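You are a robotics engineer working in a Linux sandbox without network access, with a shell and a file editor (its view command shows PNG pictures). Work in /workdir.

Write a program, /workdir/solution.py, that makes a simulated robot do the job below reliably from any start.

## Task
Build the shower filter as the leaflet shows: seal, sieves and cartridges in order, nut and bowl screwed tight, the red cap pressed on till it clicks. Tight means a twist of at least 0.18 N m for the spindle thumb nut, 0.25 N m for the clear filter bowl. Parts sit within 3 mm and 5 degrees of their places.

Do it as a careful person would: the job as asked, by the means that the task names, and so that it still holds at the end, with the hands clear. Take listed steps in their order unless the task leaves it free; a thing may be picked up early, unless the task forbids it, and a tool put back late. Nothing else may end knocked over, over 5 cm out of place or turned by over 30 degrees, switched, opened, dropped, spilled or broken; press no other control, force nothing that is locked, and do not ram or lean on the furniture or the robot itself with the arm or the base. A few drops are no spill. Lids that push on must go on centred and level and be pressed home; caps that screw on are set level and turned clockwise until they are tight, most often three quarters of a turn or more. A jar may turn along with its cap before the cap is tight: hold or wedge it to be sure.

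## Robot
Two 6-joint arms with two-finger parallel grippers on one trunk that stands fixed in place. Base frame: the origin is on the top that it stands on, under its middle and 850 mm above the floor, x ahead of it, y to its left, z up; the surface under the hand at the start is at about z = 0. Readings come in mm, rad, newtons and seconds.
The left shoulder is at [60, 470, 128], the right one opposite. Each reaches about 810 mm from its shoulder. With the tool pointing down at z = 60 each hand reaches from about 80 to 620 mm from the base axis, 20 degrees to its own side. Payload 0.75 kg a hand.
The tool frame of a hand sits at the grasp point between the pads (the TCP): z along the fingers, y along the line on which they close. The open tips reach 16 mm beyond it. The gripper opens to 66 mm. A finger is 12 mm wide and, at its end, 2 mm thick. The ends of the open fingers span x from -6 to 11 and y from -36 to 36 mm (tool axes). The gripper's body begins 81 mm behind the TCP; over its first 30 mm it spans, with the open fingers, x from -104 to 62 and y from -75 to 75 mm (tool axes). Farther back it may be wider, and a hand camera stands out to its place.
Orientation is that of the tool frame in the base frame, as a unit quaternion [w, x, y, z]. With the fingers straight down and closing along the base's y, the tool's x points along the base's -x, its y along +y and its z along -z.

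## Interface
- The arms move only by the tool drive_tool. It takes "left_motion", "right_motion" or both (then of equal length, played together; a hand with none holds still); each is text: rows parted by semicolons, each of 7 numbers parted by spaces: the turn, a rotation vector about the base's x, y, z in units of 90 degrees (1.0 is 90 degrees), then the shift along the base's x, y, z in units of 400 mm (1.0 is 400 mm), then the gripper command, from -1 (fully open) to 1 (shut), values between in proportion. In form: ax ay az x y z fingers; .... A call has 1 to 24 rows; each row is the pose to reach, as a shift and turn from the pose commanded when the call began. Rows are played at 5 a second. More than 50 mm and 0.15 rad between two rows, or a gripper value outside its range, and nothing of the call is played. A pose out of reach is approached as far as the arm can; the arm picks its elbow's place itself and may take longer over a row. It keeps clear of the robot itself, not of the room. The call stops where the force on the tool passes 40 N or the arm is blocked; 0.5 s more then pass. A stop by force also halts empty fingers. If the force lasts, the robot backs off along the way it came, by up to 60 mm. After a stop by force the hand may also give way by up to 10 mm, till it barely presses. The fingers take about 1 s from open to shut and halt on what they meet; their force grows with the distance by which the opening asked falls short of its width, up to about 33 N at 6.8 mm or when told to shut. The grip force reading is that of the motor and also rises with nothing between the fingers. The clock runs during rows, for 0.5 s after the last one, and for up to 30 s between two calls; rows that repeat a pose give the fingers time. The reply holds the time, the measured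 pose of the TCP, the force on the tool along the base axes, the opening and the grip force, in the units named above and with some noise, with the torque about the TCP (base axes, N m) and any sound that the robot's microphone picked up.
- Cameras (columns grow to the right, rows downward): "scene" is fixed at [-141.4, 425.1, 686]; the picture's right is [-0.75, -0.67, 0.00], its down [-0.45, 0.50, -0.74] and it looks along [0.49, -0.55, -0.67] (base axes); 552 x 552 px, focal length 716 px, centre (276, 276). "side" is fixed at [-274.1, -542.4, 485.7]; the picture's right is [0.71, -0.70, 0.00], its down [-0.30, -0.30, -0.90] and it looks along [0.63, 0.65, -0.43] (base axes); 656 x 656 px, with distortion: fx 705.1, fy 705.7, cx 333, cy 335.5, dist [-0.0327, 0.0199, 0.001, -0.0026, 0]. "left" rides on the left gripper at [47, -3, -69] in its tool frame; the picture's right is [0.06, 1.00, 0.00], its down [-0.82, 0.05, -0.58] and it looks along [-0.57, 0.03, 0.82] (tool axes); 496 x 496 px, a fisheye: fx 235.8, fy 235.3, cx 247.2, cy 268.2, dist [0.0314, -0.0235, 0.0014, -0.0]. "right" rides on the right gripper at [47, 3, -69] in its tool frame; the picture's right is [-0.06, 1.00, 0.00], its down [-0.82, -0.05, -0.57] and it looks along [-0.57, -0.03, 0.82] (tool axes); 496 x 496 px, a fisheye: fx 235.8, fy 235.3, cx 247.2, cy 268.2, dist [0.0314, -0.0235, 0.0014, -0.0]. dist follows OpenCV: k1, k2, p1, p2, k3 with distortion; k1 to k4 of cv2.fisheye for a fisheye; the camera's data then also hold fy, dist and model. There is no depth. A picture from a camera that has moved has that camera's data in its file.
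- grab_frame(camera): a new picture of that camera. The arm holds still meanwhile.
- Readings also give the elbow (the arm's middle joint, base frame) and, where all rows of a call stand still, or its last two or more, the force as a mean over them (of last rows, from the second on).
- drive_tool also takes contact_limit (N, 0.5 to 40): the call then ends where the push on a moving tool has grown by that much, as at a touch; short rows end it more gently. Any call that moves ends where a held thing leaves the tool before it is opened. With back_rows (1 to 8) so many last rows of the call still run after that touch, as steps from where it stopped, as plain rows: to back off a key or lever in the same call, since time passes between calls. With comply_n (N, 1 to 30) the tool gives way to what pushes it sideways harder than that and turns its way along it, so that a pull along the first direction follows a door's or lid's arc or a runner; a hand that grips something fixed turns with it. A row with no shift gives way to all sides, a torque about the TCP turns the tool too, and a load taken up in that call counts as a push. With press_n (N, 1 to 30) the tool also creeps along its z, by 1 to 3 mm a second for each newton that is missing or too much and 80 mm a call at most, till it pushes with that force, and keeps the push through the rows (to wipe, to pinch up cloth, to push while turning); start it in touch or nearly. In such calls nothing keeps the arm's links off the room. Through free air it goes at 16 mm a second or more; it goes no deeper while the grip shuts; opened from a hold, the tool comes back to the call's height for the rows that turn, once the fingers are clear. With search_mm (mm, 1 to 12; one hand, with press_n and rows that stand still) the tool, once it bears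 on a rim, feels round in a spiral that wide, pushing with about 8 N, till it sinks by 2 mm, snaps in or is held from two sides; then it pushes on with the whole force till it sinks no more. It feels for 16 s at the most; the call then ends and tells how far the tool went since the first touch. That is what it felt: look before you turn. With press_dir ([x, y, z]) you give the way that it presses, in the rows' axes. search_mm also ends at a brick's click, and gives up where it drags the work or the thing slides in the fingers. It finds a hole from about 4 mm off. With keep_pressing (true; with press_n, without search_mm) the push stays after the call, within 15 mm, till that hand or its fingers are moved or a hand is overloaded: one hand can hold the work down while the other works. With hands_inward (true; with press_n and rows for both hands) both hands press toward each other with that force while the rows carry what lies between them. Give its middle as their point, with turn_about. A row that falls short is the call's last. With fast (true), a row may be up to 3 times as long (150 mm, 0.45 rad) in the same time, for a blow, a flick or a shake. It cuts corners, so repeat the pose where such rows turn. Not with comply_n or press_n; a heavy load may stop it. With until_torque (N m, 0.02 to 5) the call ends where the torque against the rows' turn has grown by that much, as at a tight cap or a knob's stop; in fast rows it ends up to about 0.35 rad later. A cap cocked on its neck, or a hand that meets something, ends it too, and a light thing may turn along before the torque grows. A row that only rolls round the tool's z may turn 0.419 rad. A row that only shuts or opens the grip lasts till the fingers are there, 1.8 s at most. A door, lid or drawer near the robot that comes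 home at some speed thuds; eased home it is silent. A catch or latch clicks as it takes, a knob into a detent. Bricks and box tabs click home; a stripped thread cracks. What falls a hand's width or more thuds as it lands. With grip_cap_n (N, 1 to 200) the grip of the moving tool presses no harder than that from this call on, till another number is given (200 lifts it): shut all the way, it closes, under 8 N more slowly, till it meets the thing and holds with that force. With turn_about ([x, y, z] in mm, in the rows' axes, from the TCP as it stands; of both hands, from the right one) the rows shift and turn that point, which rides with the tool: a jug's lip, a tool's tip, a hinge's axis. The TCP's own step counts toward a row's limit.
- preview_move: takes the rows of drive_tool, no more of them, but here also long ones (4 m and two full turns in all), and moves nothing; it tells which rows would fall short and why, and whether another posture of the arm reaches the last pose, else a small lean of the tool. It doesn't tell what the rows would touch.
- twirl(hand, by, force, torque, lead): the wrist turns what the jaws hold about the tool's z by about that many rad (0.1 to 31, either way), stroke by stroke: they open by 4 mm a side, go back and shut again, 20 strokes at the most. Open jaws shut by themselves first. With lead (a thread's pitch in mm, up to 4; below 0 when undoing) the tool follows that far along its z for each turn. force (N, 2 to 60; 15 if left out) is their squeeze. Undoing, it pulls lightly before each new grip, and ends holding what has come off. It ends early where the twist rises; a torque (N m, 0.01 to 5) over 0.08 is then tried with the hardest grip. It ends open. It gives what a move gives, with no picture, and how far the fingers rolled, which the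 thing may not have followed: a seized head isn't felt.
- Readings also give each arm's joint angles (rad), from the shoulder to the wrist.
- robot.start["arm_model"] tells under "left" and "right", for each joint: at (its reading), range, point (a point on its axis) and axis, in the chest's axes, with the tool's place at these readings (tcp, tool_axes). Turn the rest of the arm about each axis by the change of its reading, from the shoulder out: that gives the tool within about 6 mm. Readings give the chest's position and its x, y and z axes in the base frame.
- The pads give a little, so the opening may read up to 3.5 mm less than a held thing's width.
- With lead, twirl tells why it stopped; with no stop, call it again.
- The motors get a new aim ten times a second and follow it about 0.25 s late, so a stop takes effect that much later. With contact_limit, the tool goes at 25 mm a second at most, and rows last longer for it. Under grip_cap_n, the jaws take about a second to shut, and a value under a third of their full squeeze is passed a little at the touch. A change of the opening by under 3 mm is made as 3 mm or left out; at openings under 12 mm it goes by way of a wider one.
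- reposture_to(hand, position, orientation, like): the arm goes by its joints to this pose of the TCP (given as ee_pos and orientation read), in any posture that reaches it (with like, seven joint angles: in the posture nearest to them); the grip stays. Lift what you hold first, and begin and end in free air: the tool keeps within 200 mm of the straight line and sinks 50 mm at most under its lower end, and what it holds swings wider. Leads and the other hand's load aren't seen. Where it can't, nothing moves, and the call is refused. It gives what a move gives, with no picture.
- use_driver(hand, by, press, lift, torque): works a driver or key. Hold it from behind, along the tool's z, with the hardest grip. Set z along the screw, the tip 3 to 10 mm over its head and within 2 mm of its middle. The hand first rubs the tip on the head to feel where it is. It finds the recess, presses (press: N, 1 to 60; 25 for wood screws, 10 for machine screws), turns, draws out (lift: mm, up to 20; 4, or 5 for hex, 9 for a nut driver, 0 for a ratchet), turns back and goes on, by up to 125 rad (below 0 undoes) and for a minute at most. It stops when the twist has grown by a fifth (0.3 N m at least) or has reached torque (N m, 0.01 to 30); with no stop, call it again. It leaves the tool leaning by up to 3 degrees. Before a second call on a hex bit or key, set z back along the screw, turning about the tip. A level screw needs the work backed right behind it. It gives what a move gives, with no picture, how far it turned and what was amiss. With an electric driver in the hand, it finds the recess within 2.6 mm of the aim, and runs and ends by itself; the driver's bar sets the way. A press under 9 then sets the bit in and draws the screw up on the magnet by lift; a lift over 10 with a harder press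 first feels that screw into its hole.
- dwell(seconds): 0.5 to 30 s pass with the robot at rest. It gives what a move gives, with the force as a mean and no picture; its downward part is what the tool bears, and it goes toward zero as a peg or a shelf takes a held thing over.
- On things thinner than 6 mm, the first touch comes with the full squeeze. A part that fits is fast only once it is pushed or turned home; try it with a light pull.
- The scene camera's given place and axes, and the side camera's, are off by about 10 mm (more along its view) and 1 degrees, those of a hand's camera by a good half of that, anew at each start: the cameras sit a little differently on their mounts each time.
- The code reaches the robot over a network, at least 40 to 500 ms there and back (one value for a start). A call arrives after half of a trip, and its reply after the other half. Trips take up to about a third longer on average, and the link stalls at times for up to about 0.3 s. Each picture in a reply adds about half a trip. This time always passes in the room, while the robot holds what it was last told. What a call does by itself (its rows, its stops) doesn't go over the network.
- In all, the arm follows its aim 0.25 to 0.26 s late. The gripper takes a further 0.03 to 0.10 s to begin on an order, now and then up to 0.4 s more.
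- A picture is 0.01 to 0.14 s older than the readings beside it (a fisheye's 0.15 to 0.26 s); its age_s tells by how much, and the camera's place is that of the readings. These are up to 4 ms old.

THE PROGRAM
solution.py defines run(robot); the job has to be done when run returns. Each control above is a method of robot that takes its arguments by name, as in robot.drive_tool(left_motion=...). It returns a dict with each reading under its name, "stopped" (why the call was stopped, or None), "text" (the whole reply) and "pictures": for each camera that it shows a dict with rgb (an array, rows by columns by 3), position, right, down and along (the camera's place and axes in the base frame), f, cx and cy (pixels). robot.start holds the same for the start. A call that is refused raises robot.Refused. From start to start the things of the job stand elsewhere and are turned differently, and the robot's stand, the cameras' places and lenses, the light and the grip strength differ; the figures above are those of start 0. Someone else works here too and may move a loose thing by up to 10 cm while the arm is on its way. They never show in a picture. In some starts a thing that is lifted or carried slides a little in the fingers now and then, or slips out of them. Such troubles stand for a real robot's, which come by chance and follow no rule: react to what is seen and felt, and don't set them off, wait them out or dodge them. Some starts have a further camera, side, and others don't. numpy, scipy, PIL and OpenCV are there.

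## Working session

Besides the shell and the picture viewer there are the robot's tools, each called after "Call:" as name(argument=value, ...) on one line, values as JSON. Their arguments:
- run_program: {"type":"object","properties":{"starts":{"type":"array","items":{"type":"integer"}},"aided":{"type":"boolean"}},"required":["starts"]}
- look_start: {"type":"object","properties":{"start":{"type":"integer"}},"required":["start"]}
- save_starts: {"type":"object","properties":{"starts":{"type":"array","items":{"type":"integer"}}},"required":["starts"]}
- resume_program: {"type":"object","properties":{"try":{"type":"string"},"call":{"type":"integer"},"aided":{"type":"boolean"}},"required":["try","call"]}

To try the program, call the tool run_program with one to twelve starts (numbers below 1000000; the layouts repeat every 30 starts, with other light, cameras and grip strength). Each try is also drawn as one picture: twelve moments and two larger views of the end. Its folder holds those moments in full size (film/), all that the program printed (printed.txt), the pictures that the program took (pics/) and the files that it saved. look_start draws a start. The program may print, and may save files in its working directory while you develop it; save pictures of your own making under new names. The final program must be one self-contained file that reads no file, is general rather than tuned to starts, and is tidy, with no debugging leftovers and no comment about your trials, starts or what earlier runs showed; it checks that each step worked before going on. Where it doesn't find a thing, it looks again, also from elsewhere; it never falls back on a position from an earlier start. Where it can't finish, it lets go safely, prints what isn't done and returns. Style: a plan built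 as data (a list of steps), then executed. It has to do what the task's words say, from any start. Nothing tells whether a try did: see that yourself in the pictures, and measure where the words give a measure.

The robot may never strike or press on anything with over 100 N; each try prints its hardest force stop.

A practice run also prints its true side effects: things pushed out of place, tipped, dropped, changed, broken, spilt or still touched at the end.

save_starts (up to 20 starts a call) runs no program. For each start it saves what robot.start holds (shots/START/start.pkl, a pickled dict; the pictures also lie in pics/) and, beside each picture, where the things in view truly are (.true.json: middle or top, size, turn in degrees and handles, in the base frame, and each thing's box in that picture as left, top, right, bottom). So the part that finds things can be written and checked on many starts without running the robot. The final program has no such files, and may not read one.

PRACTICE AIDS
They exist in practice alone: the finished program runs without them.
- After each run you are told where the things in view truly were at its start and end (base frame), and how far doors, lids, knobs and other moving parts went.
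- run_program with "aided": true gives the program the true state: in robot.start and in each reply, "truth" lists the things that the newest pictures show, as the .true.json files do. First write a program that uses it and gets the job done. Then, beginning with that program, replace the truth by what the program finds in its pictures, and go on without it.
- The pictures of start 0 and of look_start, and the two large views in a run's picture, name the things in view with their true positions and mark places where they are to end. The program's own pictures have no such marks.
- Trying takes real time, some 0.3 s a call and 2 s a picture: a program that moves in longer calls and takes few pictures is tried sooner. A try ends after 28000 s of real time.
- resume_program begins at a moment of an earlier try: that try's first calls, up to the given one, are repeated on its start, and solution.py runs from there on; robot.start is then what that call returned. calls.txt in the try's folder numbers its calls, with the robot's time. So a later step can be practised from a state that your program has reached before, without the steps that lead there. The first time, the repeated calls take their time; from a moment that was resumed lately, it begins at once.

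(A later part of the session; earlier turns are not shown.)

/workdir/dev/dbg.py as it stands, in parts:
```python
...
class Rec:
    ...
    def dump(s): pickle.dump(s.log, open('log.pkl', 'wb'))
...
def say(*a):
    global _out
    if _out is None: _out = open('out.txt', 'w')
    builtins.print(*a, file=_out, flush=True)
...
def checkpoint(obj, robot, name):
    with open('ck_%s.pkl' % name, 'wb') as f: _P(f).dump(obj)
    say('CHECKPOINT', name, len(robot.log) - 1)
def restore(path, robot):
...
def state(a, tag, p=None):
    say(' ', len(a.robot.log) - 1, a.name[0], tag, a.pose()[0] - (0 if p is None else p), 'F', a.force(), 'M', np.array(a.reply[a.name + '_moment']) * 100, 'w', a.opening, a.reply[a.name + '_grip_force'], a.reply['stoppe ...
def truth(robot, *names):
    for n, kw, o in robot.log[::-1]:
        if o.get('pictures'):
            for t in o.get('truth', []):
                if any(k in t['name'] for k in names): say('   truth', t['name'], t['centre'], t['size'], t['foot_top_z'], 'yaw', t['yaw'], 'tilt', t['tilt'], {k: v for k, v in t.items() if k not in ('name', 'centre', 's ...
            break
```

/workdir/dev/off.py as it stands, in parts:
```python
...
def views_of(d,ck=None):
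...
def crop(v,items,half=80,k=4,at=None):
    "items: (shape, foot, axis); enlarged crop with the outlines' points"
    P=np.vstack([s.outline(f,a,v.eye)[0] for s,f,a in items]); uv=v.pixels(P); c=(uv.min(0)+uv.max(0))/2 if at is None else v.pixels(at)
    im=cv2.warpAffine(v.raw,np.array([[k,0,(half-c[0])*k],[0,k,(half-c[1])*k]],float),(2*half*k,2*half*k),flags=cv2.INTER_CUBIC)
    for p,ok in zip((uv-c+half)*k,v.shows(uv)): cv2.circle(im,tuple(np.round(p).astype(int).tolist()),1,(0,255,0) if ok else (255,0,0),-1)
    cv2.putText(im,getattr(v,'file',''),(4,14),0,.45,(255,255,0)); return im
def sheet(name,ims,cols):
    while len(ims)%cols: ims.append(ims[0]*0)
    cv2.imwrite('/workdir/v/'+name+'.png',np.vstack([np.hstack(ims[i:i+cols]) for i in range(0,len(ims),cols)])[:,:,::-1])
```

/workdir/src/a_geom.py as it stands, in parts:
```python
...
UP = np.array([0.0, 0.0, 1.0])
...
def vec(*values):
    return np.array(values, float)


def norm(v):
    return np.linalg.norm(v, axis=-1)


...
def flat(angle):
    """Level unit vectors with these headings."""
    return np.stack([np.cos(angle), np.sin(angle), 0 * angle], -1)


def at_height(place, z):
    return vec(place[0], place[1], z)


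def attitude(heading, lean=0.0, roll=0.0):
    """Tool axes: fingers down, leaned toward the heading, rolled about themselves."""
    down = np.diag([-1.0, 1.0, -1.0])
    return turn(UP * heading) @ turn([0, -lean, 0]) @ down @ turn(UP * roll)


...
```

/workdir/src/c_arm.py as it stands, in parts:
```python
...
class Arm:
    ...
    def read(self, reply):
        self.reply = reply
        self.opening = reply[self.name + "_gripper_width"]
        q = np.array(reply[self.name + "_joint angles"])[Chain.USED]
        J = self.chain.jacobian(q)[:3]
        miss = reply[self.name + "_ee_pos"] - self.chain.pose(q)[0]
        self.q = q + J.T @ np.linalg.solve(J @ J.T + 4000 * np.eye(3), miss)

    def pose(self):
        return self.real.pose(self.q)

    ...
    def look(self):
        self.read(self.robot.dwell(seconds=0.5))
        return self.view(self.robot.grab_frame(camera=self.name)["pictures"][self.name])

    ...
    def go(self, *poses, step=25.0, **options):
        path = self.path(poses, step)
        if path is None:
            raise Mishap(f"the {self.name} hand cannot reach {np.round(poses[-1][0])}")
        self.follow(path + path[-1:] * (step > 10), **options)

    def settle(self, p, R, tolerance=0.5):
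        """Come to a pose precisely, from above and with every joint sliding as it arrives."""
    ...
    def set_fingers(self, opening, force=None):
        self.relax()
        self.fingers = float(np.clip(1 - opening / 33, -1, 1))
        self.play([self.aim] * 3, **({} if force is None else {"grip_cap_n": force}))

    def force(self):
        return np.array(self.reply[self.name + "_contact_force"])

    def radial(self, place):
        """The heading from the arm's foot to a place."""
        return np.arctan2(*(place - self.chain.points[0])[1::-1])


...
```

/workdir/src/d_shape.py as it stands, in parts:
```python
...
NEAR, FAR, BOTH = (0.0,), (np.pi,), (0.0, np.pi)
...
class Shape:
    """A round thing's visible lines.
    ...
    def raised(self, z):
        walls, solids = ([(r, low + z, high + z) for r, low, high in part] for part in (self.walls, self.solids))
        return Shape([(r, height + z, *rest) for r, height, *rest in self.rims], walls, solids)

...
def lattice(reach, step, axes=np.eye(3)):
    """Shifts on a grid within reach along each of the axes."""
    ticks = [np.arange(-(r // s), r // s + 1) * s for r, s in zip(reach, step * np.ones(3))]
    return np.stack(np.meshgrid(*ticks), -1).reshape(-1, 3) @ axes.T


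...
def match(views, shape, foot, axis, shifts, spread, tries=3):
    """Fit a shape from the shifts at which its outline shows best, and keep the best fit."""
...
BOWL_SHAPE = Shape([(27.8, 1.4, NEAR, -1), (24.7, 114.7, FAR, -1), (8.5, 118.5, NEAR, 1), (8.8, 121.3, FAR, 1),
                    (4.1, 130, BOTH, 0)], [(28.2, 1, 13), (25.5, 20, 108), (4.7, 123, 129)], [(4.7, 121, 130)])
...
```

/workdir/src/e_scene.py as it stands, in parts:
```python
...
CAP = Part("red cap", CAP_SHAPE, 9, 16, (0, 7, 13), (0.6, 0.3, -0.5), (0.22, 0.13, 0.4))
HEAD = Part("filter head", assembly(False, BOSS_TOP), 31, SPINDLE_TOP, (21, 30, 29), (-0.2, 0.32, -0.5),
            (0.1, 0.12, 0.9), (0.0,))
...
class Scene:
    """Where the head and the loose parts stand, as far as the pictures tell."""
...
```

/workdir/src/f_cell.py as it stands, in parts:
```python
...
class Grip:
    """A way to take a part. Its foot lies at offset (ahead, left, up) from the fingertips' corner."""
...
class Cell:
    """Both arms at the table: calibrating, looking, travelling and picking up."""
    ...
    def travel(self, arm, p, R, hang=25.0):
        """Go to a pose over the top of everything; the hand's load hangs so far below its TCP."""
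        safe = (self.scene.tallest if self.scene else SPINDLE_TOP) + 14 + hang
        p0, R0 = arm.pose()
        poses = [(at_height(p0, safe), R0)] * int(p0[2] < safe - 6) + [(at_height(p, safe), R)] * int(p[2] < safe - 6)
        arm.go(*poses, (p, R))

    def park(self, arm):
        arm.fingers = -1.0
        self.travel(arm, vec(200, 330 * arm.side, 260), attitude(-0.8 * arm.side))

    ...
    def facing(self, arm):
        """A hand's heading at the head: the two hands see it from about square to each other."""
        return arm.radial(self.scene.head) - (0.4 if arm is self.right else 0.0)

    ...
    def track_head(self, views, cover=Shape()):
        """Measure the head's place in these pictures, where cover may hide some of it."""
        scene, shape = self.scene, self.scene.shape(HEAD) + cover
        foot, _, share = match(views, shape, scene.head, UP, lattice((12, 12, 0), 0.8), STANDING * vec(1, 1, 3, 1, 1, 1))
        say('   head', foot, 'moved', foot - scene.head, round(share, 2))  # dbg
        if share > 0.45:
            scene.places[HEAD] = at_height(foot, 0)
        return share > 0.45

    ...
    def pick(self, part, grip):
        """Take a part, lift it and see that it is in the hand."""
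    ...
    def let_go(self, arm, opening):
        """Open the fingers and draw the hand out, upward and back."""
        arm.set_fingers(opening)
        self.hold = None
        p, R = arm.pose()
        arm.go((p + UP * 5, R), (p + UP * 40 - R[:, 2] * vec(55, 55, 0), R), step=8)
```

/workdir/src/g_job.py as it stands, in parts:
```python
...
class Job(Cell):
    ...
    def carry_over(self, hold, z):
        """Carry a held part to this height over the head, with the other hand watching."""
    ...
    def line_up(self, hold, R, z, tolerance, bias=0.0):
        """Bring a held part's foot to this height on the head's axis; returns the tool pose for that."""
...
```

Call:
resume_program(try="030_start3", call=785, aided=true)

```text
start 3: the program ran to its end; ended at 1859 s after 132 calls; force stops 0; side effects: none; picture: runs/031_start3/film.png
truly, at the start (base frame, mm): filter head middle [279.0, -63.0, 71.0], turned -94.0 degrees; seal ring middle [266.0, -301.0, 14.0], turned -90.0 degrees; sieve disc middle [337.0, 190.0, 8.0], turned -90.0 degrees; sieve disc middle [337.0, 130.0, 8.0], turned -90.0 degrees; white floss cartridge middle [265.0, 99.0, 15.0], turned -90.0 degrees; black carbon cartridge middle [265.0, 221.0, 15.0], turned -90.0 degrees; orange bead cartridge middle [265.0, 160.0, 15.0], turned -90.0 degrees; spindle thumb nut middle [261.0, -211.0, 11.0], turned -90.0 degrees; clear filter bowl middle [333.0, -216.0, 69.0], turned -90.0 degrees; red vent cap middle [341.0, -301.0, 12.0], turned -90.0 degrees; cartridge tray middle [300.0, 160.0, 6.0], turned -90.0 degrees; shower filter leaflet middle [550.0, -50.0, 133.0], turned -90.0 degrees; filter parts tray middle [301.0, -256.0, 6.0], turned -90.0 degrees
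truly, at the end (base frame, mm): filter head middle [270.0, -62.0, 71.0], turned -104.0 degrees; seal ring middle [270.0, -61.0, 33.0], turned -52.0 degrees; sieve disc middle [270.0, -62.0, 122.0], turned -137.0 degrees; sieve disc middle [270.0, -61.0, 48.0], turned -102.0 degrees; white floss cartridge middle [270.0, -61.0, 63.0], turned -58.0 degrees; black carbon cartridge middle [270.0, -61.0, 85.0], turned -73.0 degrees; orange bead cartridge middle [270.0, -62.0, 107.0], turned -127.0 degrees; spindle thumb nut middle [270.0, -62.0, 133.0], turned -100.0 degrees; clear filter bowl middle [270.0, -62.0, 100.0], turned 78.0 degrees; red vent cap middle [340.0, -301.0, 12.0], turned -90.0 degrees; cartridge tray middle [293.0, 160.0, 6.0], turned -92.0 degrees; shower filter leaflet middle [550.0, -50.0, 133.0], turned -90.0 degrees; filter parts tray middle [300.0, -256.0, 6.0], turned -90.0 degrees
```

```bash
cd /workdir; cat runs/031_start3/out.txt | grep -v ' back ' | sed 's/\[100.0, 62.0, 142.0\]//; s/\[54.0, 54.0, 130.0\]//' | cut -c1-130
```

```text
ports -100.0
  6 l above [ 5.  36.9 44.2] F [ 0.4 -0.6  2.2] M [ -1.   7. -12.] w 39.6 0.0 
  10 l at port [-0.  -1.1  1. ] F [ 1.3 -1.   2.2] M [  0.   7. -13.] w 39.6 0.1 
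  12 l holding [ 0.2 -0.3 -0. ] F [-0.3  2.2  0. ] M [-2.  3.  5.] w 23.4 28.1 
   truth filter head [271.0, -61.0, 71.0]  [0.0, 142.0] yaw -100.0 tilt 0 
   truth clear filter bowl [271.0, -61.0, 107.0]  [43.0, 172.0] yaw -95.0 tilt 0 
(array([277.4, -63. ,  45.5]), array([-0., -0.,  1.]), np.float64(0.5706521739130435)) [276.2 -61.4   0. ]
  25 r at bowl [-0.2  0.1  0.5] F [ 0.  -0.8  1.1] M [ 0.  6. -1.] w 65.9 0.1 
  27 r shut [-0.2 -0.2  0.7] F [-0.4 -0.5  0.1] M [  6. -12.  -1.] w 52.2 7.5 
  28 r rolled 1.59 [ 0.9 -0.2  0.1] F [2.6 3.2 4.3] M [-17.  12.   8.] w 52.2 7.9 
   truth filter head [271.0, -61.0, 71.0]  [0.0, 142.0] yaw -101.0 tilt 0 
   truth clear filter bowl [271.0, -61.0, 107.0]  [42.0, 171.0] yaw 174.0 tilt 0 
  35 r again [ 0.3  0.1 -0.1] F [-0.9 -0.7  0.2] M [-3.  2.  2.] w 65.9 0.0 
  37 r shut [ 1.  -0.5  0.2] F [-2.9 -4.4 -0.7] M [ 7. -1.  4.] w 51.8 7.6 
  38 r rolled 1.59 [ 0.6 -0.7 -0.4] F [0.2 1.4 0.4] M [ 1. 17.  6.] w 51.8 7.8 
  43 r shut [ 0.5 -1.2  0.1] F [-0.7 -2.3  0.1] M [19. -7.  3.] w 51.8 7.6 
  44 r rolled 1.59 [ 0.8 -1.5 -0.1] F [-1.  -1.6 -1.2] M [19. -5.  6.] w 51.8 7.9 
   truth filter head [272.0, -62.0, 71.0]  [0.0, 142.0] yaw -100.0 tilt 0 
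   truth clear filter bowl [272.0, -62.0, 105.0]  [40.0, 170.0] yaw -9.0 tilt 0 
  51 r shut [ 0.4 -1.6  2.2] F [-3.6 -4.8 -4.3] M [18. -6.  4.] w 51.8 7.7 
  52 r rolled 1.59 [ 0.8 -1.1  1.8] F [ 1.5  1.7 -0.7] M [ 8. -1.  7.] w 51.5 7.6 
  59 r again [-0.1 -0.5 -0.1] F [0.2 2.1 1.8] M [-11.  11.   0.] w 65.5 0.0 
  61 r shut [-0.3 -0.9 -0.1] F [ 1.   0.7 -0.8] M [ 8. -4.  1.] w 51.5 8.0 
  62 r rolled 1.59 [ 0.  -1.5 -0.3] F [ 0.3 -0.5  0.3] M [ 2. -9.  8.] w 51.5 8.6 
   truth filter head [271.0, -62.0, 71.0]  [0.0, 142.0] yaw -100.0 tilt 0 
   truth clear filter bowl [271.0, -62.0, 104.0]  [39.0, 168.0] yaw 169.0 tilt 0 
  69 r again [-0.3  0.3  0.4] F [0.3 0.2 2. ] M [-10.   9.  -1.] w 65.5 0.0 
  71 r shut [-0.7  0.1  0.5] F [-1.4 -2.4  0.3] M [22. -2. -5.] w 51.5 8.2 
  72 r rolled 1.58 [ 0.6 -0.8  0.4] F [ 0.5 -1.2  0. ] M [-2. -4.  6.] w 51.5 7.6 
  77 r shut [-0.1 -0.7  1.5] F [-2.7 -3.3 -0.7] M [ 3. -7.  5.] w 51.5 7.2 
  78 r rolled 1.59 [ 0.4 -0.9  0.9] F [-2.1 -2.   0.3] M [ 9. -4.  6.] w 51.5 7.3 
   truth filter head [271.0, -62.0, 71.0]  [0.0, 142.0] yaw -100.0 tilt 0 
   truth clear filter bowl [271.0, -62.0, 102.0]  [37.0, 167.0] yaw -12.0 tilt 0 
  85 r shut [ 0.6 -1.1  1.7] F [ 1.4  0.8 -0.5] M [ 3. -9. -2.] w 51.5 7.9 
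  86 r rolled 1.59 [ 0.7 -1.3  1.2] F [-1.7 -2.3 -1.3] M [18. -5.  6.] w 51.5 7.6 
  90 r again [ 0.1  0.2 -0.9] F [0.9 2.4 2.3] M [-8.  7.  1.] w 65.5 0.1 
  92 r shut [ 0.2 -0.3 -0.9] F [-2.  -2.1  0.8] M [19. -4. -8.] w 51.8 8.1 
  93 r rolled 1.59 [ 0.8 -0.7 -1.3] F [ 0.7  1.2 -0.6] M [5. 3. 5.] w 51.8 7.2 
   truth filter head [271.0, -62.0, 71.0]  [0.0, 142.0] yaw -100.0 tilt 0 
   truth clear filter bowl [271.0, -62.0, 100.0]  [36.0, 165.0] yaw 167.0 tilt 0 
  100 r again [ 0.2 -0.2 -0.1] F [0.9 1.7 2.8] M [-6.  7. -1.] w 65.9 0.0 
  102 r shut [ 0.  -0.9 -0.4] F [-0.2  2.  -0.8] M [  6. -17.  -2.] w 51.8 7.7 
  103 r rolled 1.47 [ 0.5 -1.5 -0.6] F [-1.1 -3.5 -0.5] M [ 17. -10. -12.] w 51.5 6.6 stopped in row 12 (right hand): the torque g
   truth filter head [271.0, -62.0, 71.0]  [0.0, 142.0] yaw -100.0 tilt 0 
   truth clear filter bowl [271.0, -62.0, 100.0]  [35.0, 165.0] yaw 86.0 tilt 0 
CHECKPOINT snug 105
  107 r hard [ 0.6 -1.2 -0.6] F [-1.  -1.3 -0.9] M [  4.  -4. -10.] w 51.1 27.0 
  108 r creep -0.000 lag 0.029 [ 0.6 -1.3 -0.6] F [-1.9 -3.4 -0.8] M [ 20. -10.  11.] w 51.1 26.9 
   truth filter head [271.0, -62.0, 71.0]  [0.0, 142.0] yaw -100.0 tilt 0 
   truth clear filter bowl [271.0, -62.0, 100.0]  [35.0, 165.0] yaw 86.0 tilt 0 
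  111 r creep 0.021 lag 0.028 [ 0.6 -1.1 -0.6] F [-0.9  0.4 -0.3] M [ 26. -11.  10.] w 51.1 27.0 
  112 r creep 0.033 lag 0.036 [ 0.5 -1.2 -0.6] F [-1.5 -4.6  0.1] M [ 35. -19.  25.] w 51.1 26.8 
  113 r creep 0.050 lag 0.039 [ 0.4 -1.2 -0.6] F [-1.  -1.3  1. ] M [29. -7. 26.] w 51.1 27.3 
  114 r creep 0.070 lag 0.039 [ 0.2 -1.2 -0.6] F [-1.8 -1.1 -0.2] M [ 30. -14.  34.] w 51.1 26.4 
  115 r creep 0.090 lag 0.039 [-0.1 -1.3 -0.7] F [1.  2.7 4.6] M [ 5. 17. 32.] w 51.1 26.7 
  116 r creep 0.106 lag 0.043 [-0.3 -1.2 -0.8] F [0.8 2.5 7.6] M [-8. 31. 43.] w 51.1 26.6 
   truth filter head [270.0, -62.0, 71.0]  [0.0, 142.0] yaw -102.0 tilt 0 
   truth clear filter bowl [270.0, -62.0, 100.0]  [35.0, 165.0] yaw 80.0 tilt 0 
  119 r creep 0.122 lag 0.047 [-0.5 -1.2 -0.8] F [-0.2 -0.9  0. ] M [13. -4. 41.] w 51.1 27.1 
  120 r creep 0.141 lag 0.048 [-0.6 -1.2 -0.7] F [-0.7  0.9  0.1] M [ 13. -11.  49.] w 51.1 26.5 
   truth filter head [270.0, -62.0, 71.0]  [0.0, 142.0] yaw -104.0 tilt 0 
   truth seal ring [270.0, -61.0, 33.0] [55.0, 55.0, 5.0] [30.0, 35.0] yaw -52.0 tilt 0 
   truth clear filter bowl [270.0, -62.0, 100.0]  [35.0, 165.0] yaw 78.0 tilt 0 
   truth filter head [270.0, -62.0, 71.0]  [0.0, 142.0] yaw -104.0 tilt 0 
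   truth seal ring [270.0, -61.0, 33.0] [55.0, 55.0, 5.0] [30.0, 35.0] yaw -52.0 tilt 0 
   truth clear filter bowl [270.0, -62.0, 100.0]  [35.0, 165.0] yaw 78.0 tilt 0 
CHECKPOINT tight 132
```

```bash
cd /workdir; cat > dev/e22.py <<'E'
BY_SKIRT = Grip(0.6, 34, 15, (1, 0, -6), (13, 20))
def watch(self, arm, away=120):
    heading = self.facing(arm) + (0.15 if arm is self.left else 0.0)
    p = at_height(self.scene.head, 200) - flat(heading) * away
    if norm(arm.pose()[0] - p) > 20 or arm.opening < 60:
        arm.fingers = -1.0
        self.travel(arm, p, attitude(heading, 0.6))
Cell.watch = watch
def shape(self, part):
    if part is not HEAD: return part.shape
    return Shape([(30.7, 30.8, BOTH, 0)], [], [(27, 35, 50), (24, 50, 150)]) + BOWL_SHAPE.raised(35)
Scene.shape = shape
def run(robot):
    robot = Rec(robot)
    try:
        j = restore('/workdir/runs/031_start3/ck_tight.pkl', robot); L, a, s = j.left, j.right, j.scene
        s.tallest = 165
        j.watch(a); j.watch(L); j.track_head([a.look(), L.look()])
        hold = j.pick(CAP, BY_SKIRT); truth(robot, 'cap')
        R = j.carry_over(hold, 165 + 14); truth(robot, 'cap', 'head')
        p, R = j.line_up(hold, R, 165 + 4, 0.8); truth(robot, 'cap', 'bowl')
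        checkpoint(j, robot, 'overnipple')
        for d in np.arange(5, 30, 2):
            a.go((p - UP * d, R), step=2, free=False); state(a, 'z %d' % (169 - d), p - UP * d); say([l for l in a.reply['text'].split('\n') if not l.startswith(('left', 'right', 'chest', 't:'))])
            L.look(); truth(robot, 'cap')
            if a.force()[2] > 26 or 'click' in a.reply['text']: break
        j.let_go(a, 34); a.look(); L.look(); truth(robot, 'bowl', 'head', 'cap')
        checkpoint(j, robot, 'capset')
    finally:
        robot.dump()
E
./mk dev/e22.py
```

```text
(no output)
```

Call:
resume_program(try="031_start3", call=917, aided=true)

```text
start 3: the program crashed; ended at 1947 s after 41 calls; force stops 0; side effects: sf cap is still touched; sf cap does not stay where it was left; picture: runs/032_start3/film.png
truly, at the start (base frame, mm): filter head middle [279.0, -63.0, 71.0], turned -94.0 degrees; seal ring middle [266.0, -301.0, 14.0], turned -90.0 degrees; sieve disc middle [337.0, 190.0, 8.0], turned -90.0 degrees; sieve disc middle [337.0, 130.0, 8.0], turned -90.0 degrees; white floss cartridge middle [265.0, 99.0, 15.0], turned -90.0 degrees; black carbon cartridge middle [265.0, 221.0, 15.0], turned -90.0 degrees; orange bead cartridge middle [265.0, 160.0, 15.0], turned -90.0 degrees; spindle thumb nut middle [261.0, -211.0, 11.0], turned -90.0 degrees; clear filter bowl middle [333.0, -216.0, 69.0], turned -90.0 degrees; red vent cap middle [341.0, -301.0, 12.0], turned -90.0 degrees; cartridge tray middle [300.0, 160.0, 6.0], turned -90.0 degrees; shower filter leaflet middle [550.0, -50.0, 133.0], turned -90.0 degrees; filter parts tray middle [301.0, -256.0, 6.0], turned -90.0 degrees
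truly, at the end (base frame, mm): filter head middle [270.0, -62.0, 71.0], turned -104.0 degrees; seal ring middle [270.0, -61.0, 33.0], turned -52.0 degrees; sieve disc middle [270.0, -62.0, 122.0], turned -137.0 degrees; sieve disc middle [270.0, -61.0, 48.0], turned -102.0 degrees; white floss cartridge middle [270.0, -61.0, 63.0], turned -58.0 degrees; black carbon cartridge middle [270.0, -61.0, 85.0], turned -73.0 degrees; orange bead cartridge middle [270.0, -62.0, 107.0], turned -127.0 degrees; spindle thumb nut middle [270.0, -62.0, 133.0], turned -100.0 degrees; clear filter bowl middle [270.0, -62.0, 100.0], turned 78.0 degrees; red vent cap middle [271.0, -62.0, 176.0], turned -53.0 degrees; cartridge tray middle [293.0, 160.0, 6.0], turned -92.0 degrees; filter parts tray middle [300.0, -256.0, 6.0], turned -90.0 degrees; shower filter leaflet middle [550.0, -50.0, 133.0], turned -90.0 degrees
Traceback (most recent call last):
  File "solution.py", line 1241, in run
    p, R = j.line_up(hold, R, 165 + 4, 0.8); truth(robot, 'cap', 'bowl')
           ~~~~~~~~~^^^^^^^^^^^^^^^^^^^^^^^
  File "solution.py", line 1115, in line_up
    raise Mishap("the head is no longer where it stood")
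<run_path>.Mishap: the head is no longer where it stood
```

```bash
cd /workdir; cat runs/032_start3/out.txt | sed 's/\[100.0, 62.0, 142.0\]//; s/\[54.0, 54.0, 130.0\]//' | cut -c1-200
```

```text
   head [275.3 -62.    1. ] moved [-0.8 -0.7  1. ] 0.56
   find red cap 0.89 [ 345.5 -300.7    4. ] 2
  close up red cap [ 345.2 -300.6    4. ] [-0.3  0.1  0. ] 0.96
  19 r down [0.7 0.1 0.2] F [0.4 1.2 2.2] M [-11.   3. -11.] w 33.8 0.0 
  21 r shut [0.8 0.3 0.5] F [0.3 0.7 1.7] M [-15.  -8.  -3.] w 17.3 13.6 
   in hand [14.1  0.5 19.7] change [ 1.8  0.5 -1.7] [-1.5  0.5  1.1] 1.0 17.3
   truth red vent cap [339.0, -298.0, 57.0] [18.0, 18.0, 16.0] [49.0, 65.0] yaw -90.0 tilt 0 
   in hand [13.8  0.4 21. ] change [-0.3 -0.   1.3] [-1.8 -1.1  1.4] 0.55 17.3
   head [275.2 -62.4   0.5] moved [-0.1 -0.4  0.5] 0.48
   truth filter head [270.0, -62.0, 71.0]  [0.0, 142.0] yaw -104.0 tilt 0 
   truth red vent cap [269.0, -63.0, 184.0] [18.0, 18.0, 16.0] [176.0, 192.0] yaw -52.0 tilt 1 
   in hand [13.5  0.4 21.6] change [-0.3 -0.1  0.7] [ 0.   0.2 -0. ] 0.53 17.3
   head [275.1 -62.1   0.7] moved [-0.1  0.3  0.7] 0.44
```

```bash
cd /workdir; cat > /tmp/a2.py <<'E'
exec(open('/workdir/dev/off.py').read())
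j,V,L=views_of('/workdir/runs/032_start3','/workdir/runs/031_start3/ck_tight.pkl')
sh=Shape([(30.7, 30.8, BOTH, 0)], [], [(27, 35, 50), (24, 50, 150)]) + BOWL_SHAPE.raised(35)
f=vec(275.1,-62.1,0.7); r,l=V[-2:]; cap=r.tcp+r.tool@vec(13.5,.4,21.6)
sheet('m',[crop(v,[(sh,f,UP),(CAP.shape,cap,UP)],110,4) for v in (r,l)],2)
for v in (r,l): print(match([v],CAP.shape,cap,UP,lattice((3,3,3),.6),[3,3,3,.08,.08,.08]),cap)
E
python3 /tmp/a2.py
```

```text
(array([276.2 , -62.24, 168.76]), array([0.  , 0.01, 1.  ]), np.float64(0.8695652173913043)) [276.23 -62.19 168.79]
(array([276.81, -62.35, 168.61]), array([-0.1 , -0.03,  0.99]), np.float64(0.46875)) [276.23 -62.19 168.79]
```

View /workdir/v/m.png

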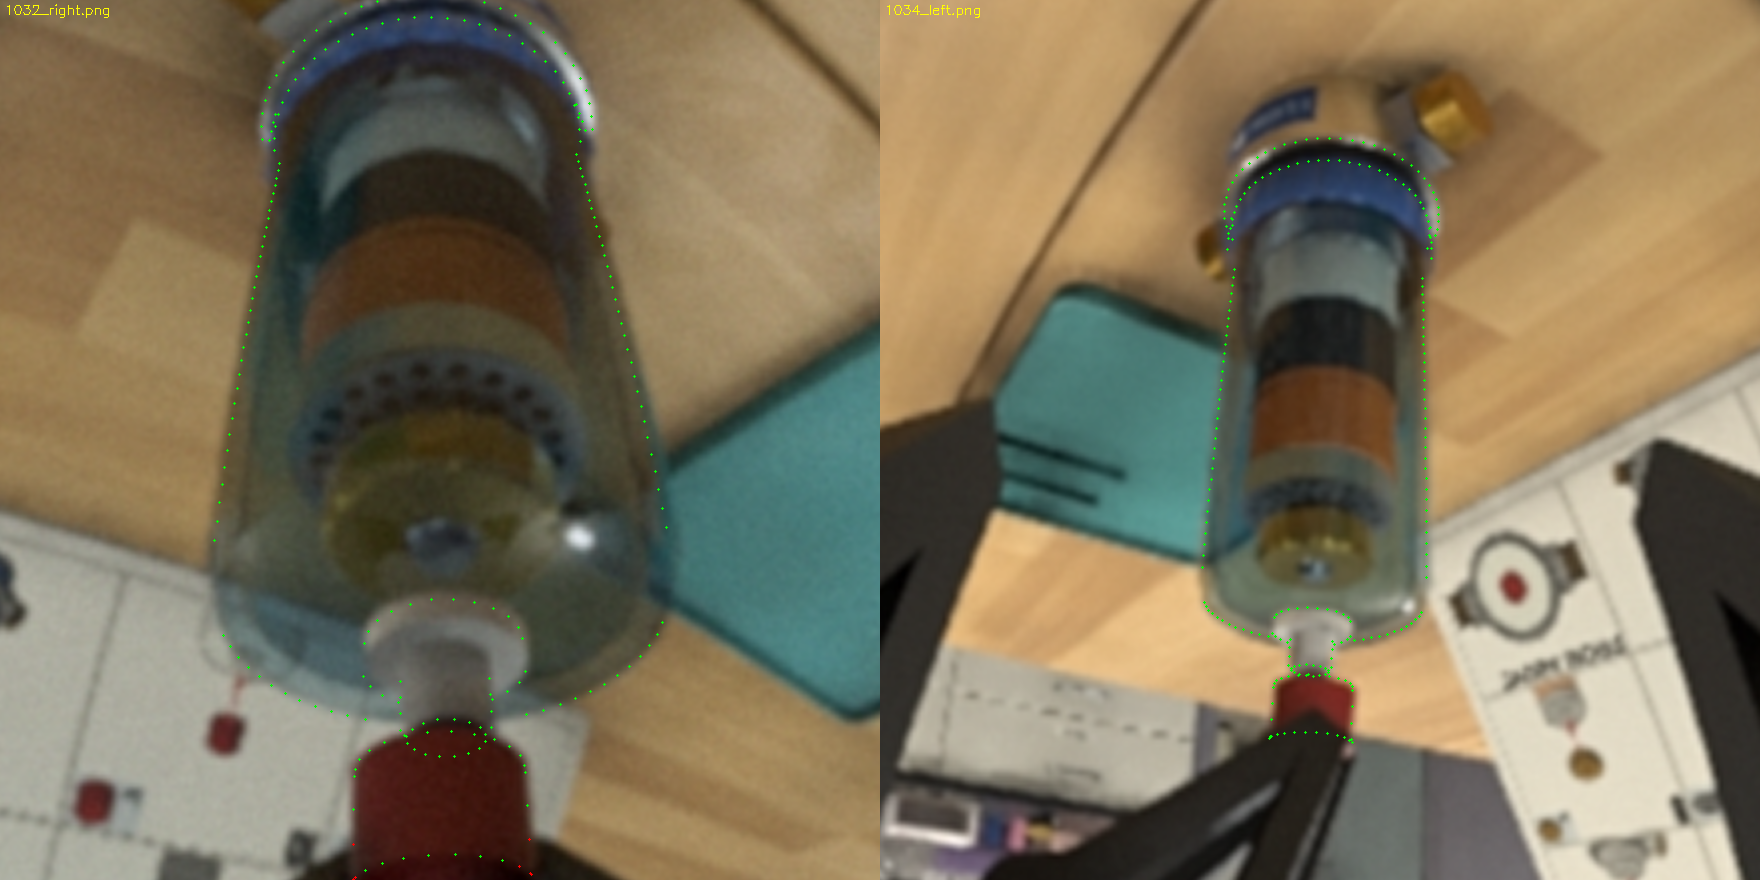

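```bash
cd /workdir; sed -i 's/if share > 0.45:/if share > 0.36:/; s/return share > 0.45/return share > 0.36/' src/f_cell.py; ./mk dev/e22.py
```

```text
(no output)
```

Call:
resume_program(try="031_start3", call=917, aided=true)

```text
start 3: the program ran to its end; ended at 2014 s after 94 calls; force stops 0; side effects: none; picture: runs/033_start3/film.png
truly, at the start (base frame, mm): filter head middle [279.0, -63.0, 71.0], turned -94.0 degrees; seal ring middle [266.0, -301.0, 14.0], turned -90.0 degrees; sieve disc middle [337.0, 190.0, 8.0], turned -90.0 degrees; sieve disc middle [337.0, 130.0, 8.0], turned -90.0 degrees; white floss cartridge middle [265.0, 99.0, 15.0], turned -90.0 degrees; black carbon cartridge middle [265.0, 221.0, 15.0], turned -90.0 degrees; orange bead cartridge middle [265.0, 160.0, 15.0], turned -90.0 degrees; spindle thumb nut middle [261.0, -211.0, 11.0], turned -90.0 degrees; clear filter bowl middle [333.0, -216.0, 69.0], turned -90.0 degrees; red vent cap middle [341.0, -301.0, 12.0], turned -90.0 degrees; cartridge tray middle [300.0, 160.0, 6.0], turned -90.0 degrees; shower filter leaflet middle [550.0, -50.0, 133.0], turned -90.0 degrees; filter parts tray middle [301.0, -256.0, 6.0], turned -90.0 degrees
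truly, at the end (base frame, mm): filter head middle [270.0, -61.0, 71.0], turned -104.0 degrees; seal ring middle [270.0, -61.0, 33.0], turned -52.0 degrees; sieve disc middle [270.0, -62.0, 122.0], turned -137.0 degrees; sieve disc middle [270.0, -60.0, 48.0], turned -102.0 degrees; white floss cartridge middle [270.0, -60.0, 63.0], turned -58.0 degrees; black carbon cartridge middle [270.0, -61.0, 85.0], turned -73.0 degrees; orange bead cartridge middle [271.0, -61.0, 107.0], turned -127.0 degrees; spindle thumb nut middle [270.0, -61.0, 133.0], turned -100.0 degrees; clear filter bowl middle [270.0, -61.0, 100.0], turned 78.0 degrees; red vent cap middle [270.0, -61.0, 165.0], turned -58.0 degrees; cartridge tray middle [293.0, 160.0, 6.0], turned -92.0 degrees; filter parts tray middle [300.0, -256.0, 6.0], turned -90.0 degrees; shower filter leaflet middle [550.0, -50.0, 133.0], turned -90.0 degrees
```

```bash
cd /workdir; tail -n +10 runs/033_start3/out.txt | sed 's/\[100.0, 62.0, 142.0\]//; s/\[54.0, 54.0, 130.0\]//' | cut -c1-200
```

```text
   truth filter head [270.0, -62.0, 71.0]  [0.0, 142.0] yaw -104.0 tilt 0 
   truth red vent cap [271.0, -62.0, 185.0] [18.0, 18.0, 16.0] [177.0, 194.0] yaw -53.0 tilt 2 
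   in hand [13.5  0.4 21.2] change [-0.   0.  -0.1] [ 0.1 -0.3 -0.1] 0.65 17.3
   head [275.1 -62.1   0.9] moved [1.6 1.3 0.9] 0.47
  off [-1.7 -1.4 -1.5] tilt [ 0.1 -0.3 57.3]
   in hand [13.5  0.4 20.7] change [ 0.   0.  -0.6] [ 1.4  0.  -1.1] 0.64 17.3
   head [275.  -61.8   0.8] moved [-0.2  0.3  0.8] 0.45
  off [-0.4 -0.8 -0.2] tilt [-1.2 -1.3 57.3]
   in hand [13.6  0.4 20.5] change [ 0.1 -0.1 -0.1] [ 0.3  0.4 -0.2] 0.65 17.3
   head [275.  -62.1   0.8] moved [ 0.  -0.3  0.8] 0.46
  off [ 0.4 -0.1 -0.9] tilt [-0.4  0.4 57.3]
   truth clear filter bowl [270.0, -62.0, 100.0]  [35.0, 165.0] yaw 78.0 tilt 0 
   truth red vent cap [271.0, -62.0, 175.0] [18.0, 18.0, 16.0] [167.0, 183.0] yaw -53.0 tilt 3 
CHECKPOINT overnipple 48
  49 r z 164 [ 0.3 -0.6  0.6] F [0.6 0.7 2. ] M [-10.   2.  -7.] w 17.3 13.2 
[]
   truth red vent cap [271.0, -62.0, 171.0] [18.0, 18.0, 16.0] [163.0, 180.0] yaw -53.0 tilt 3 
  52 r z 162 [0.5 0.2 1. ] F [-0.5  0.7  2.8] M [-14.  11.  -6.] w 17.3 13.2 
[]
   truth red vent cap [271.0, -61.0, 169.0] [18.0, 18.0, 16.0] [161.0, 178.0] yaw -53.0 tilt 3 
  55 r z 160 [-0.2  0.1  0.8] F [0.1 0.4 2.2] M [-7.  8. -5.] w 17.3 13.2 
[]
   truth red vent cap [270.0, -61.0, 167.0] [18.0, 18.0, 16.0] [159.0, 176.0] yaw -53.0 tilt 3 
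  58 r z 158 [-0.5 -0.   1.2] F [-0.3  0.2  2.2] M [-13.   7.  -4.] w 17.3 13.7 
[]
   truth red vent cap [270.0, -61.0, 165.0] [18.0, 18.0, 16.0] [157.0, 174.0] yaw -53.0 tilt 3 
  61 r z 156 [0.  0.5 1.9] F [-0.9  0.   4.3] M [-15.   6.  -9.] w 17.3 13.9 
[]
   truth red vent cap [270.0, -61.0, 165.0] [18.0, 18.0, 16.0] [157.0, 173.0] yaw -53.0 tilt 0 
  64 r z 154 [0.4 0.7 3.7] F [-0.1  0.1  8.5] M [-14.  10. -13.] w 17.3 13.1 
[]
   truth red vent cap [271.0, -61.0, 165.0] [18.0, 18.0, 16.0] [157.0, 173.0] yaw -53.0 tilt 1 
  67 r z 152 [1.  0.8 5.9] F [-1.3 -1.3  6.4] M [-10.   7.  -6.] w 17.3 14.1 
[]
   truth red vent cap [272.0, -60.0, 165.0] [18.0, 18.0, 16.0] [157.0, 173.0] yaw -53.0 tilt 1 
  70 r z 150 [1.2 1.7 7.6] F [-1.9  0.2  9.5] M [-12.   0.  -5.] w 17.3 13.3 
[]
   truth red vent cap [271.0, -60.0, 165.0] [18.0, 18.0, 16.0] [157.0, 173.0] yaw -53.0 tilt 1 
  73 r z 148 [1.3 1.6 8.4] F [-0.9 -2.2 10.5] M [-9.  2. -3.] w 17.3 14.2 
[]
   truth red vent cap [271.0, -60.0, 165.0] [18.0, 18.0, 16.0] [157.0, 173.0] yaw -54.0 tilt 1 
  76 r z 146 [1.  1.3 8. ] F [-1.2 -2.1 10.9] M [4. 0. 5.] w 17.3 13.4 
[]
   truth red vent cap [270.0, -61.0, 165.0] [18.0, 18.0, 16.0] [157.0, 173.0] yaw -56.0 tilt 1 
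  79 r z 144 [1.1 1.6 9.6] F [-0.2 -1.9 11.7] M [-3.  1. -1.] w 17.3 13.5 
[]
   truth red vent cap [270.0, -61.0, 165.0] [18.0, 18.0, 16.0] [157.0, 173.0] yaw -57.0 tilt 1 
  82 r z 142 [ 1.4  1.4 10.7] F [-0.7 -1.6 11.9] M [1. 5. 4.] w 17.3 13.5 
[]
   truth red vent cap [271.0, -61.0, 165.0] [18.0, 18.0, 16.0] [157.0, 173.0] yaw -58.0 tilt 1 
  85 r z 140 [ 1.4  2.  11.9] F [-1.3 -2.3 12.3] M [-5.  9. -3.] w 17.3 13.9 
[]
   truth red vent cap [270.0, -60.0, 165.0] [18.0, 18.0, 16.0] [157.0, 173.0] yaw -59.0 tilt 1 
   truth filter head [270.0, -61.0, 71.0]  [0.0, 142.0] yaw -104.0 tilt 0 
   truth clear filter bowl [270.0, -61.0, 100.0]  [35.0, 164.0] yaw 78.0 tilt 0 
   truth red vent cap [270.0, -61.0, 165.0] [18.0, 18.0, 16.0] [157.0, 173.0] yaw -58.0 tilt 0 
CHECKPOINT capset 94
```

```bash
cd /workdir; cat > dev/e23.py <<'E'
def run(robot):
    robot = Rec(robot)
    try:
        j = restore('/workdir/runs/033_start3/ck_capset.pkl', robot); L, a, s = j.left, j.right, j.scene
        s.tallest = 173; j.park(L)
        R = attitude(a.radial(s.head)); p = at_height(s.head, 173) - R @ vec(4, 0, 16.3)
        a.fingers = 1.0
        j.travel(a, p + UP * 25, R); a.set_fingers(0, 200); a.look()
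        a.settle(p + UP * 4, R); state(a, 'over', p); checkpoint(j, robot, 'overcap')
        for d in np.arange(0, 30, 2):
            try: a.go((p - UP * d, R), step=2, free=False)
            except Mishap as m: say(m); break
            state(a, 'd %d' % d, p); say([l for l in a.reply['text'].split('\n') if not l.startswith(('left', 'right', 'chest', 't:'))], {k: v for k, v in a.reply.items() if not k.startswith(('left', 'right', 'chest', 't'))})
            if a.force()[2] > 33 or 'click' in a.reply['text']: break
        a.look(); truth(robot, 'bowl', 'head', 'cap')
        a.go((p + UP * 5, R), (p + UP * 40, R), step=5, free=False); a.look(); truth(robot, 'bowl', 'head', 'cap')
        j.park(a)
    finally:
        robot.dump()
E
./mk dev/e23.py
```

```text
(no output)
```

Call:
resume_program(try="033_start3", call=1011, aided=true)

```text
start 3: the program ran to its end; ended at 2089 s after 31 calls; force stops 0; side effects: none; picture: runs/034_start3/film.png
truly, at the start (base frame, mm): filter head middle [279.0, -63.0, 71.0], turned -94.0 degrees; seal ring middle [266.0, -301.0, 14.0], turned -90.0 degrees; sieve disc middle [337.0, 190.0, 8.0], turned -90.0 degrees; sieve disc middle [337.0, 130.0, 8.0], turned -90.0 degrees; white floss cartridge middle [265.0, 99.0, 15.0], turned -90.0 degrees; black carbon cartridge middle [265.0, 221.0, 15.0], turned -90.0 degrees; orange bead cartridge middle [265.0, 160.0, 15.0], turned -90.0 degrees; spindle thumb nut middle [261.0, -211.0, 11.0], turned -90.0 degrees; clear filter bowl middle [333.0, -216.0, 69.0], turned -90.0 degrees; red vent cap middle [341.0, -301.0, 12.0], turned -90.0 degrees; cartridge tray middle [300.0, 160.0, 6.0], turned -90.0 degrees; shower filter leaflet middle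 [550.0, -50.0, 133.0], turned -90.0 degrees; filter parts tray middle [301.0, -256.0, 6.0], turned -90.0 degrees
truly, at the end (base frame, mm): filter head middle [271.0, -61.0, 71.0], turned -104.0 degrees; seal ring middle [270.0, -60.0, 33.0], turned -52.0 degrees; sieve disc middle [270.0, -61.0, 122.0], turned -137.0 degrees; sieve disc middle [271.0, -60.0, 48.0], turned -102.0 degrees; white floss cartridge middle [271.0, -60.0, 63.0], turned -58.0 degrees; black carbon cartridge middle [271.0, -60.0, 85.0], turned -73.0 degrees; orange bead cartridge middle [271.0, -60.0, 107.0], turned -127.0 degrees; spindle thumb nut middle [271.0, -61.0, 133.0], turned -100.0 degrees; clear filter bowl middle [271.0, -61.0, 100.0], turned 78.0 degrees; red vent cap middle [271.0, -61.0, 164.0], turned -58.0 degrees; filter parts tray middle [300.0, -256.0, 6.0], turned -90.0 degrees; cartridge tray middle [293.0, 160.0, 6.0], turned -92.0 degrees
```

```bash
cd /workdir; cat runs/034_start3/out.txt | sed 's/\[100.0, 62.0, 142.0\]//; s/\[54.0, 54.0, 130.0\]//' | cut -c1-200
```

```text
  10 r over [-0.5  0.   3.3] F [2.4 7.6 2.9] M [-11.   4.   0.] w 0.0 7.0 
CHECKPOINT overcap 10
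  11 r d 0 [ 1.   0.1 -0.2] F [3.  5.8 1.2] M [-14.   9.   1.] w 0.0 6.9 
[] {'stopped': None, 'pictures': {}}
  12 r d 2 [0.4 0.1 0.1] F [4.2 6.5 4.4] M [-4.  5.  1.] w 0.0 6.9 
[] {'stopped': None, 'pictures': {}}
  13 r d 4 [0.7 0.4 0.1] F [ 0.5 -0.3 10.3] M [-2.  6.  3.] w 0.0 7.0 
[] {'stopped': None, 'pictures': {}}
  14 r d 6 [ 0.9  0.4 -0. ] F [ 1.5  3.7 15.7] M [-21.  13.   3.] w 0.0 6.9 
[] {'stopped': None, 'pictures': {}}
  15 r d 8 [0.9 0.4 0. ] F [ 0.9  1.5 14.6] M [-10.  -1.  -3.] w 0.0 7.6 
[] {'stopped': None, 'pictures': {}}
  16 r d 10 [0.9 0.2 0. ] F [ 2.3  1.8 17.3] M [-22.  10.  -1.] w 0.0 6.6 
[] {'stopped': None, 'pictures': {}}
  17 r d 12 [ 1.   0.5 -0.1] F [ 0.3  0.5 18.3] M [-29.  11.   0.] w 0.0 6.6 
[] {'stopped': None, 'pictures': {}}
  18 r d 14 [ 1.  -0.3 -1.1] F [ 0.6  1.5 19.9] M [-26.  15.   1.] w 0.0 6.7 
['heard: snap'] {'stopped': None, 'heard': 'snap', 'pictures': {}}
  19 r d 16 [ 1.  -0.1 -1.1] F [ 0.2 -2.8 20.1] M [-31.  16.   4.] w 0.0 6.8 
[] {'stopped': None, 'pictures': {}}
  20 r d 18 [ 1.1 -0.1 -1. ] F [-0.7 -1.8 20.9] M [-23.  10.   1.] w 0.0 7.1 
[] {'stopped': None, 'pictures': {}}
  21 r d 20 [ 1.3  0.  -0.9] F [-1.3 -0.1 26.1] M [-29.  23.   1.] w 0.0 7.2 
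[] {'stopped': None, 'pictures': {}}
  22 r d 22 [ 1.3  0.2 -0.9] F [-2.3 -5.1 21.6] M [-6.  5.  4.] w 0.0 6.8 
[] {'stopped': None, 'pictures': {}}
  23 r d 24 [ 1.4  0.2 -0.9] F [-1.6 -0.7 29.1] M [-34.  18.   1.] w 0.0 7.0 
[] {'stopped': None, 'pictures': {}}
  24 r d 26 [ 1.5  0.6 -0.7] F [-2.7 -4.3 28. ] M [-17.  12.   0.] w 0.0 6.7 
[] {'stopped': None, 'pictures': {}}
  25 r d 28 [ 1.7  1.1 -0.7] F [-0.7 -1.3 34.7] M [-43.  18.  -1.] w 0.0 7.5 
[] {'stopped': None, 'pictures': {}}
   truth filter head [271.0, -60.0, 71.0]  [0.0, 142.0] yaw -104.0 tilt 0 
   truth clear filter bowl [271.0, -60.0, 100.0]  [35.0, 165.0] yaw 78.0 tilt 0 
   truth red vent cap [271.0, -60.0, 164.0] [18.0, 18.0, 16.0] [156.0, 172.0] yaw -58.0 tilt 0 
   truth filter head [271.0, -61.0, 71.0]  [0.0, 142.0] yaw -104.0 tilt 0 
   truth clear filter bowl [271.0, -61.0, 100.0]  [35.0, 164.0] yaw 78.0 tilt 0 
   truth red vent cap [271.0, -61.0, 164.0] [18.0, 18.0, 16.0] [156.0, 172.0] yaw -58.0 tilt 0 
```

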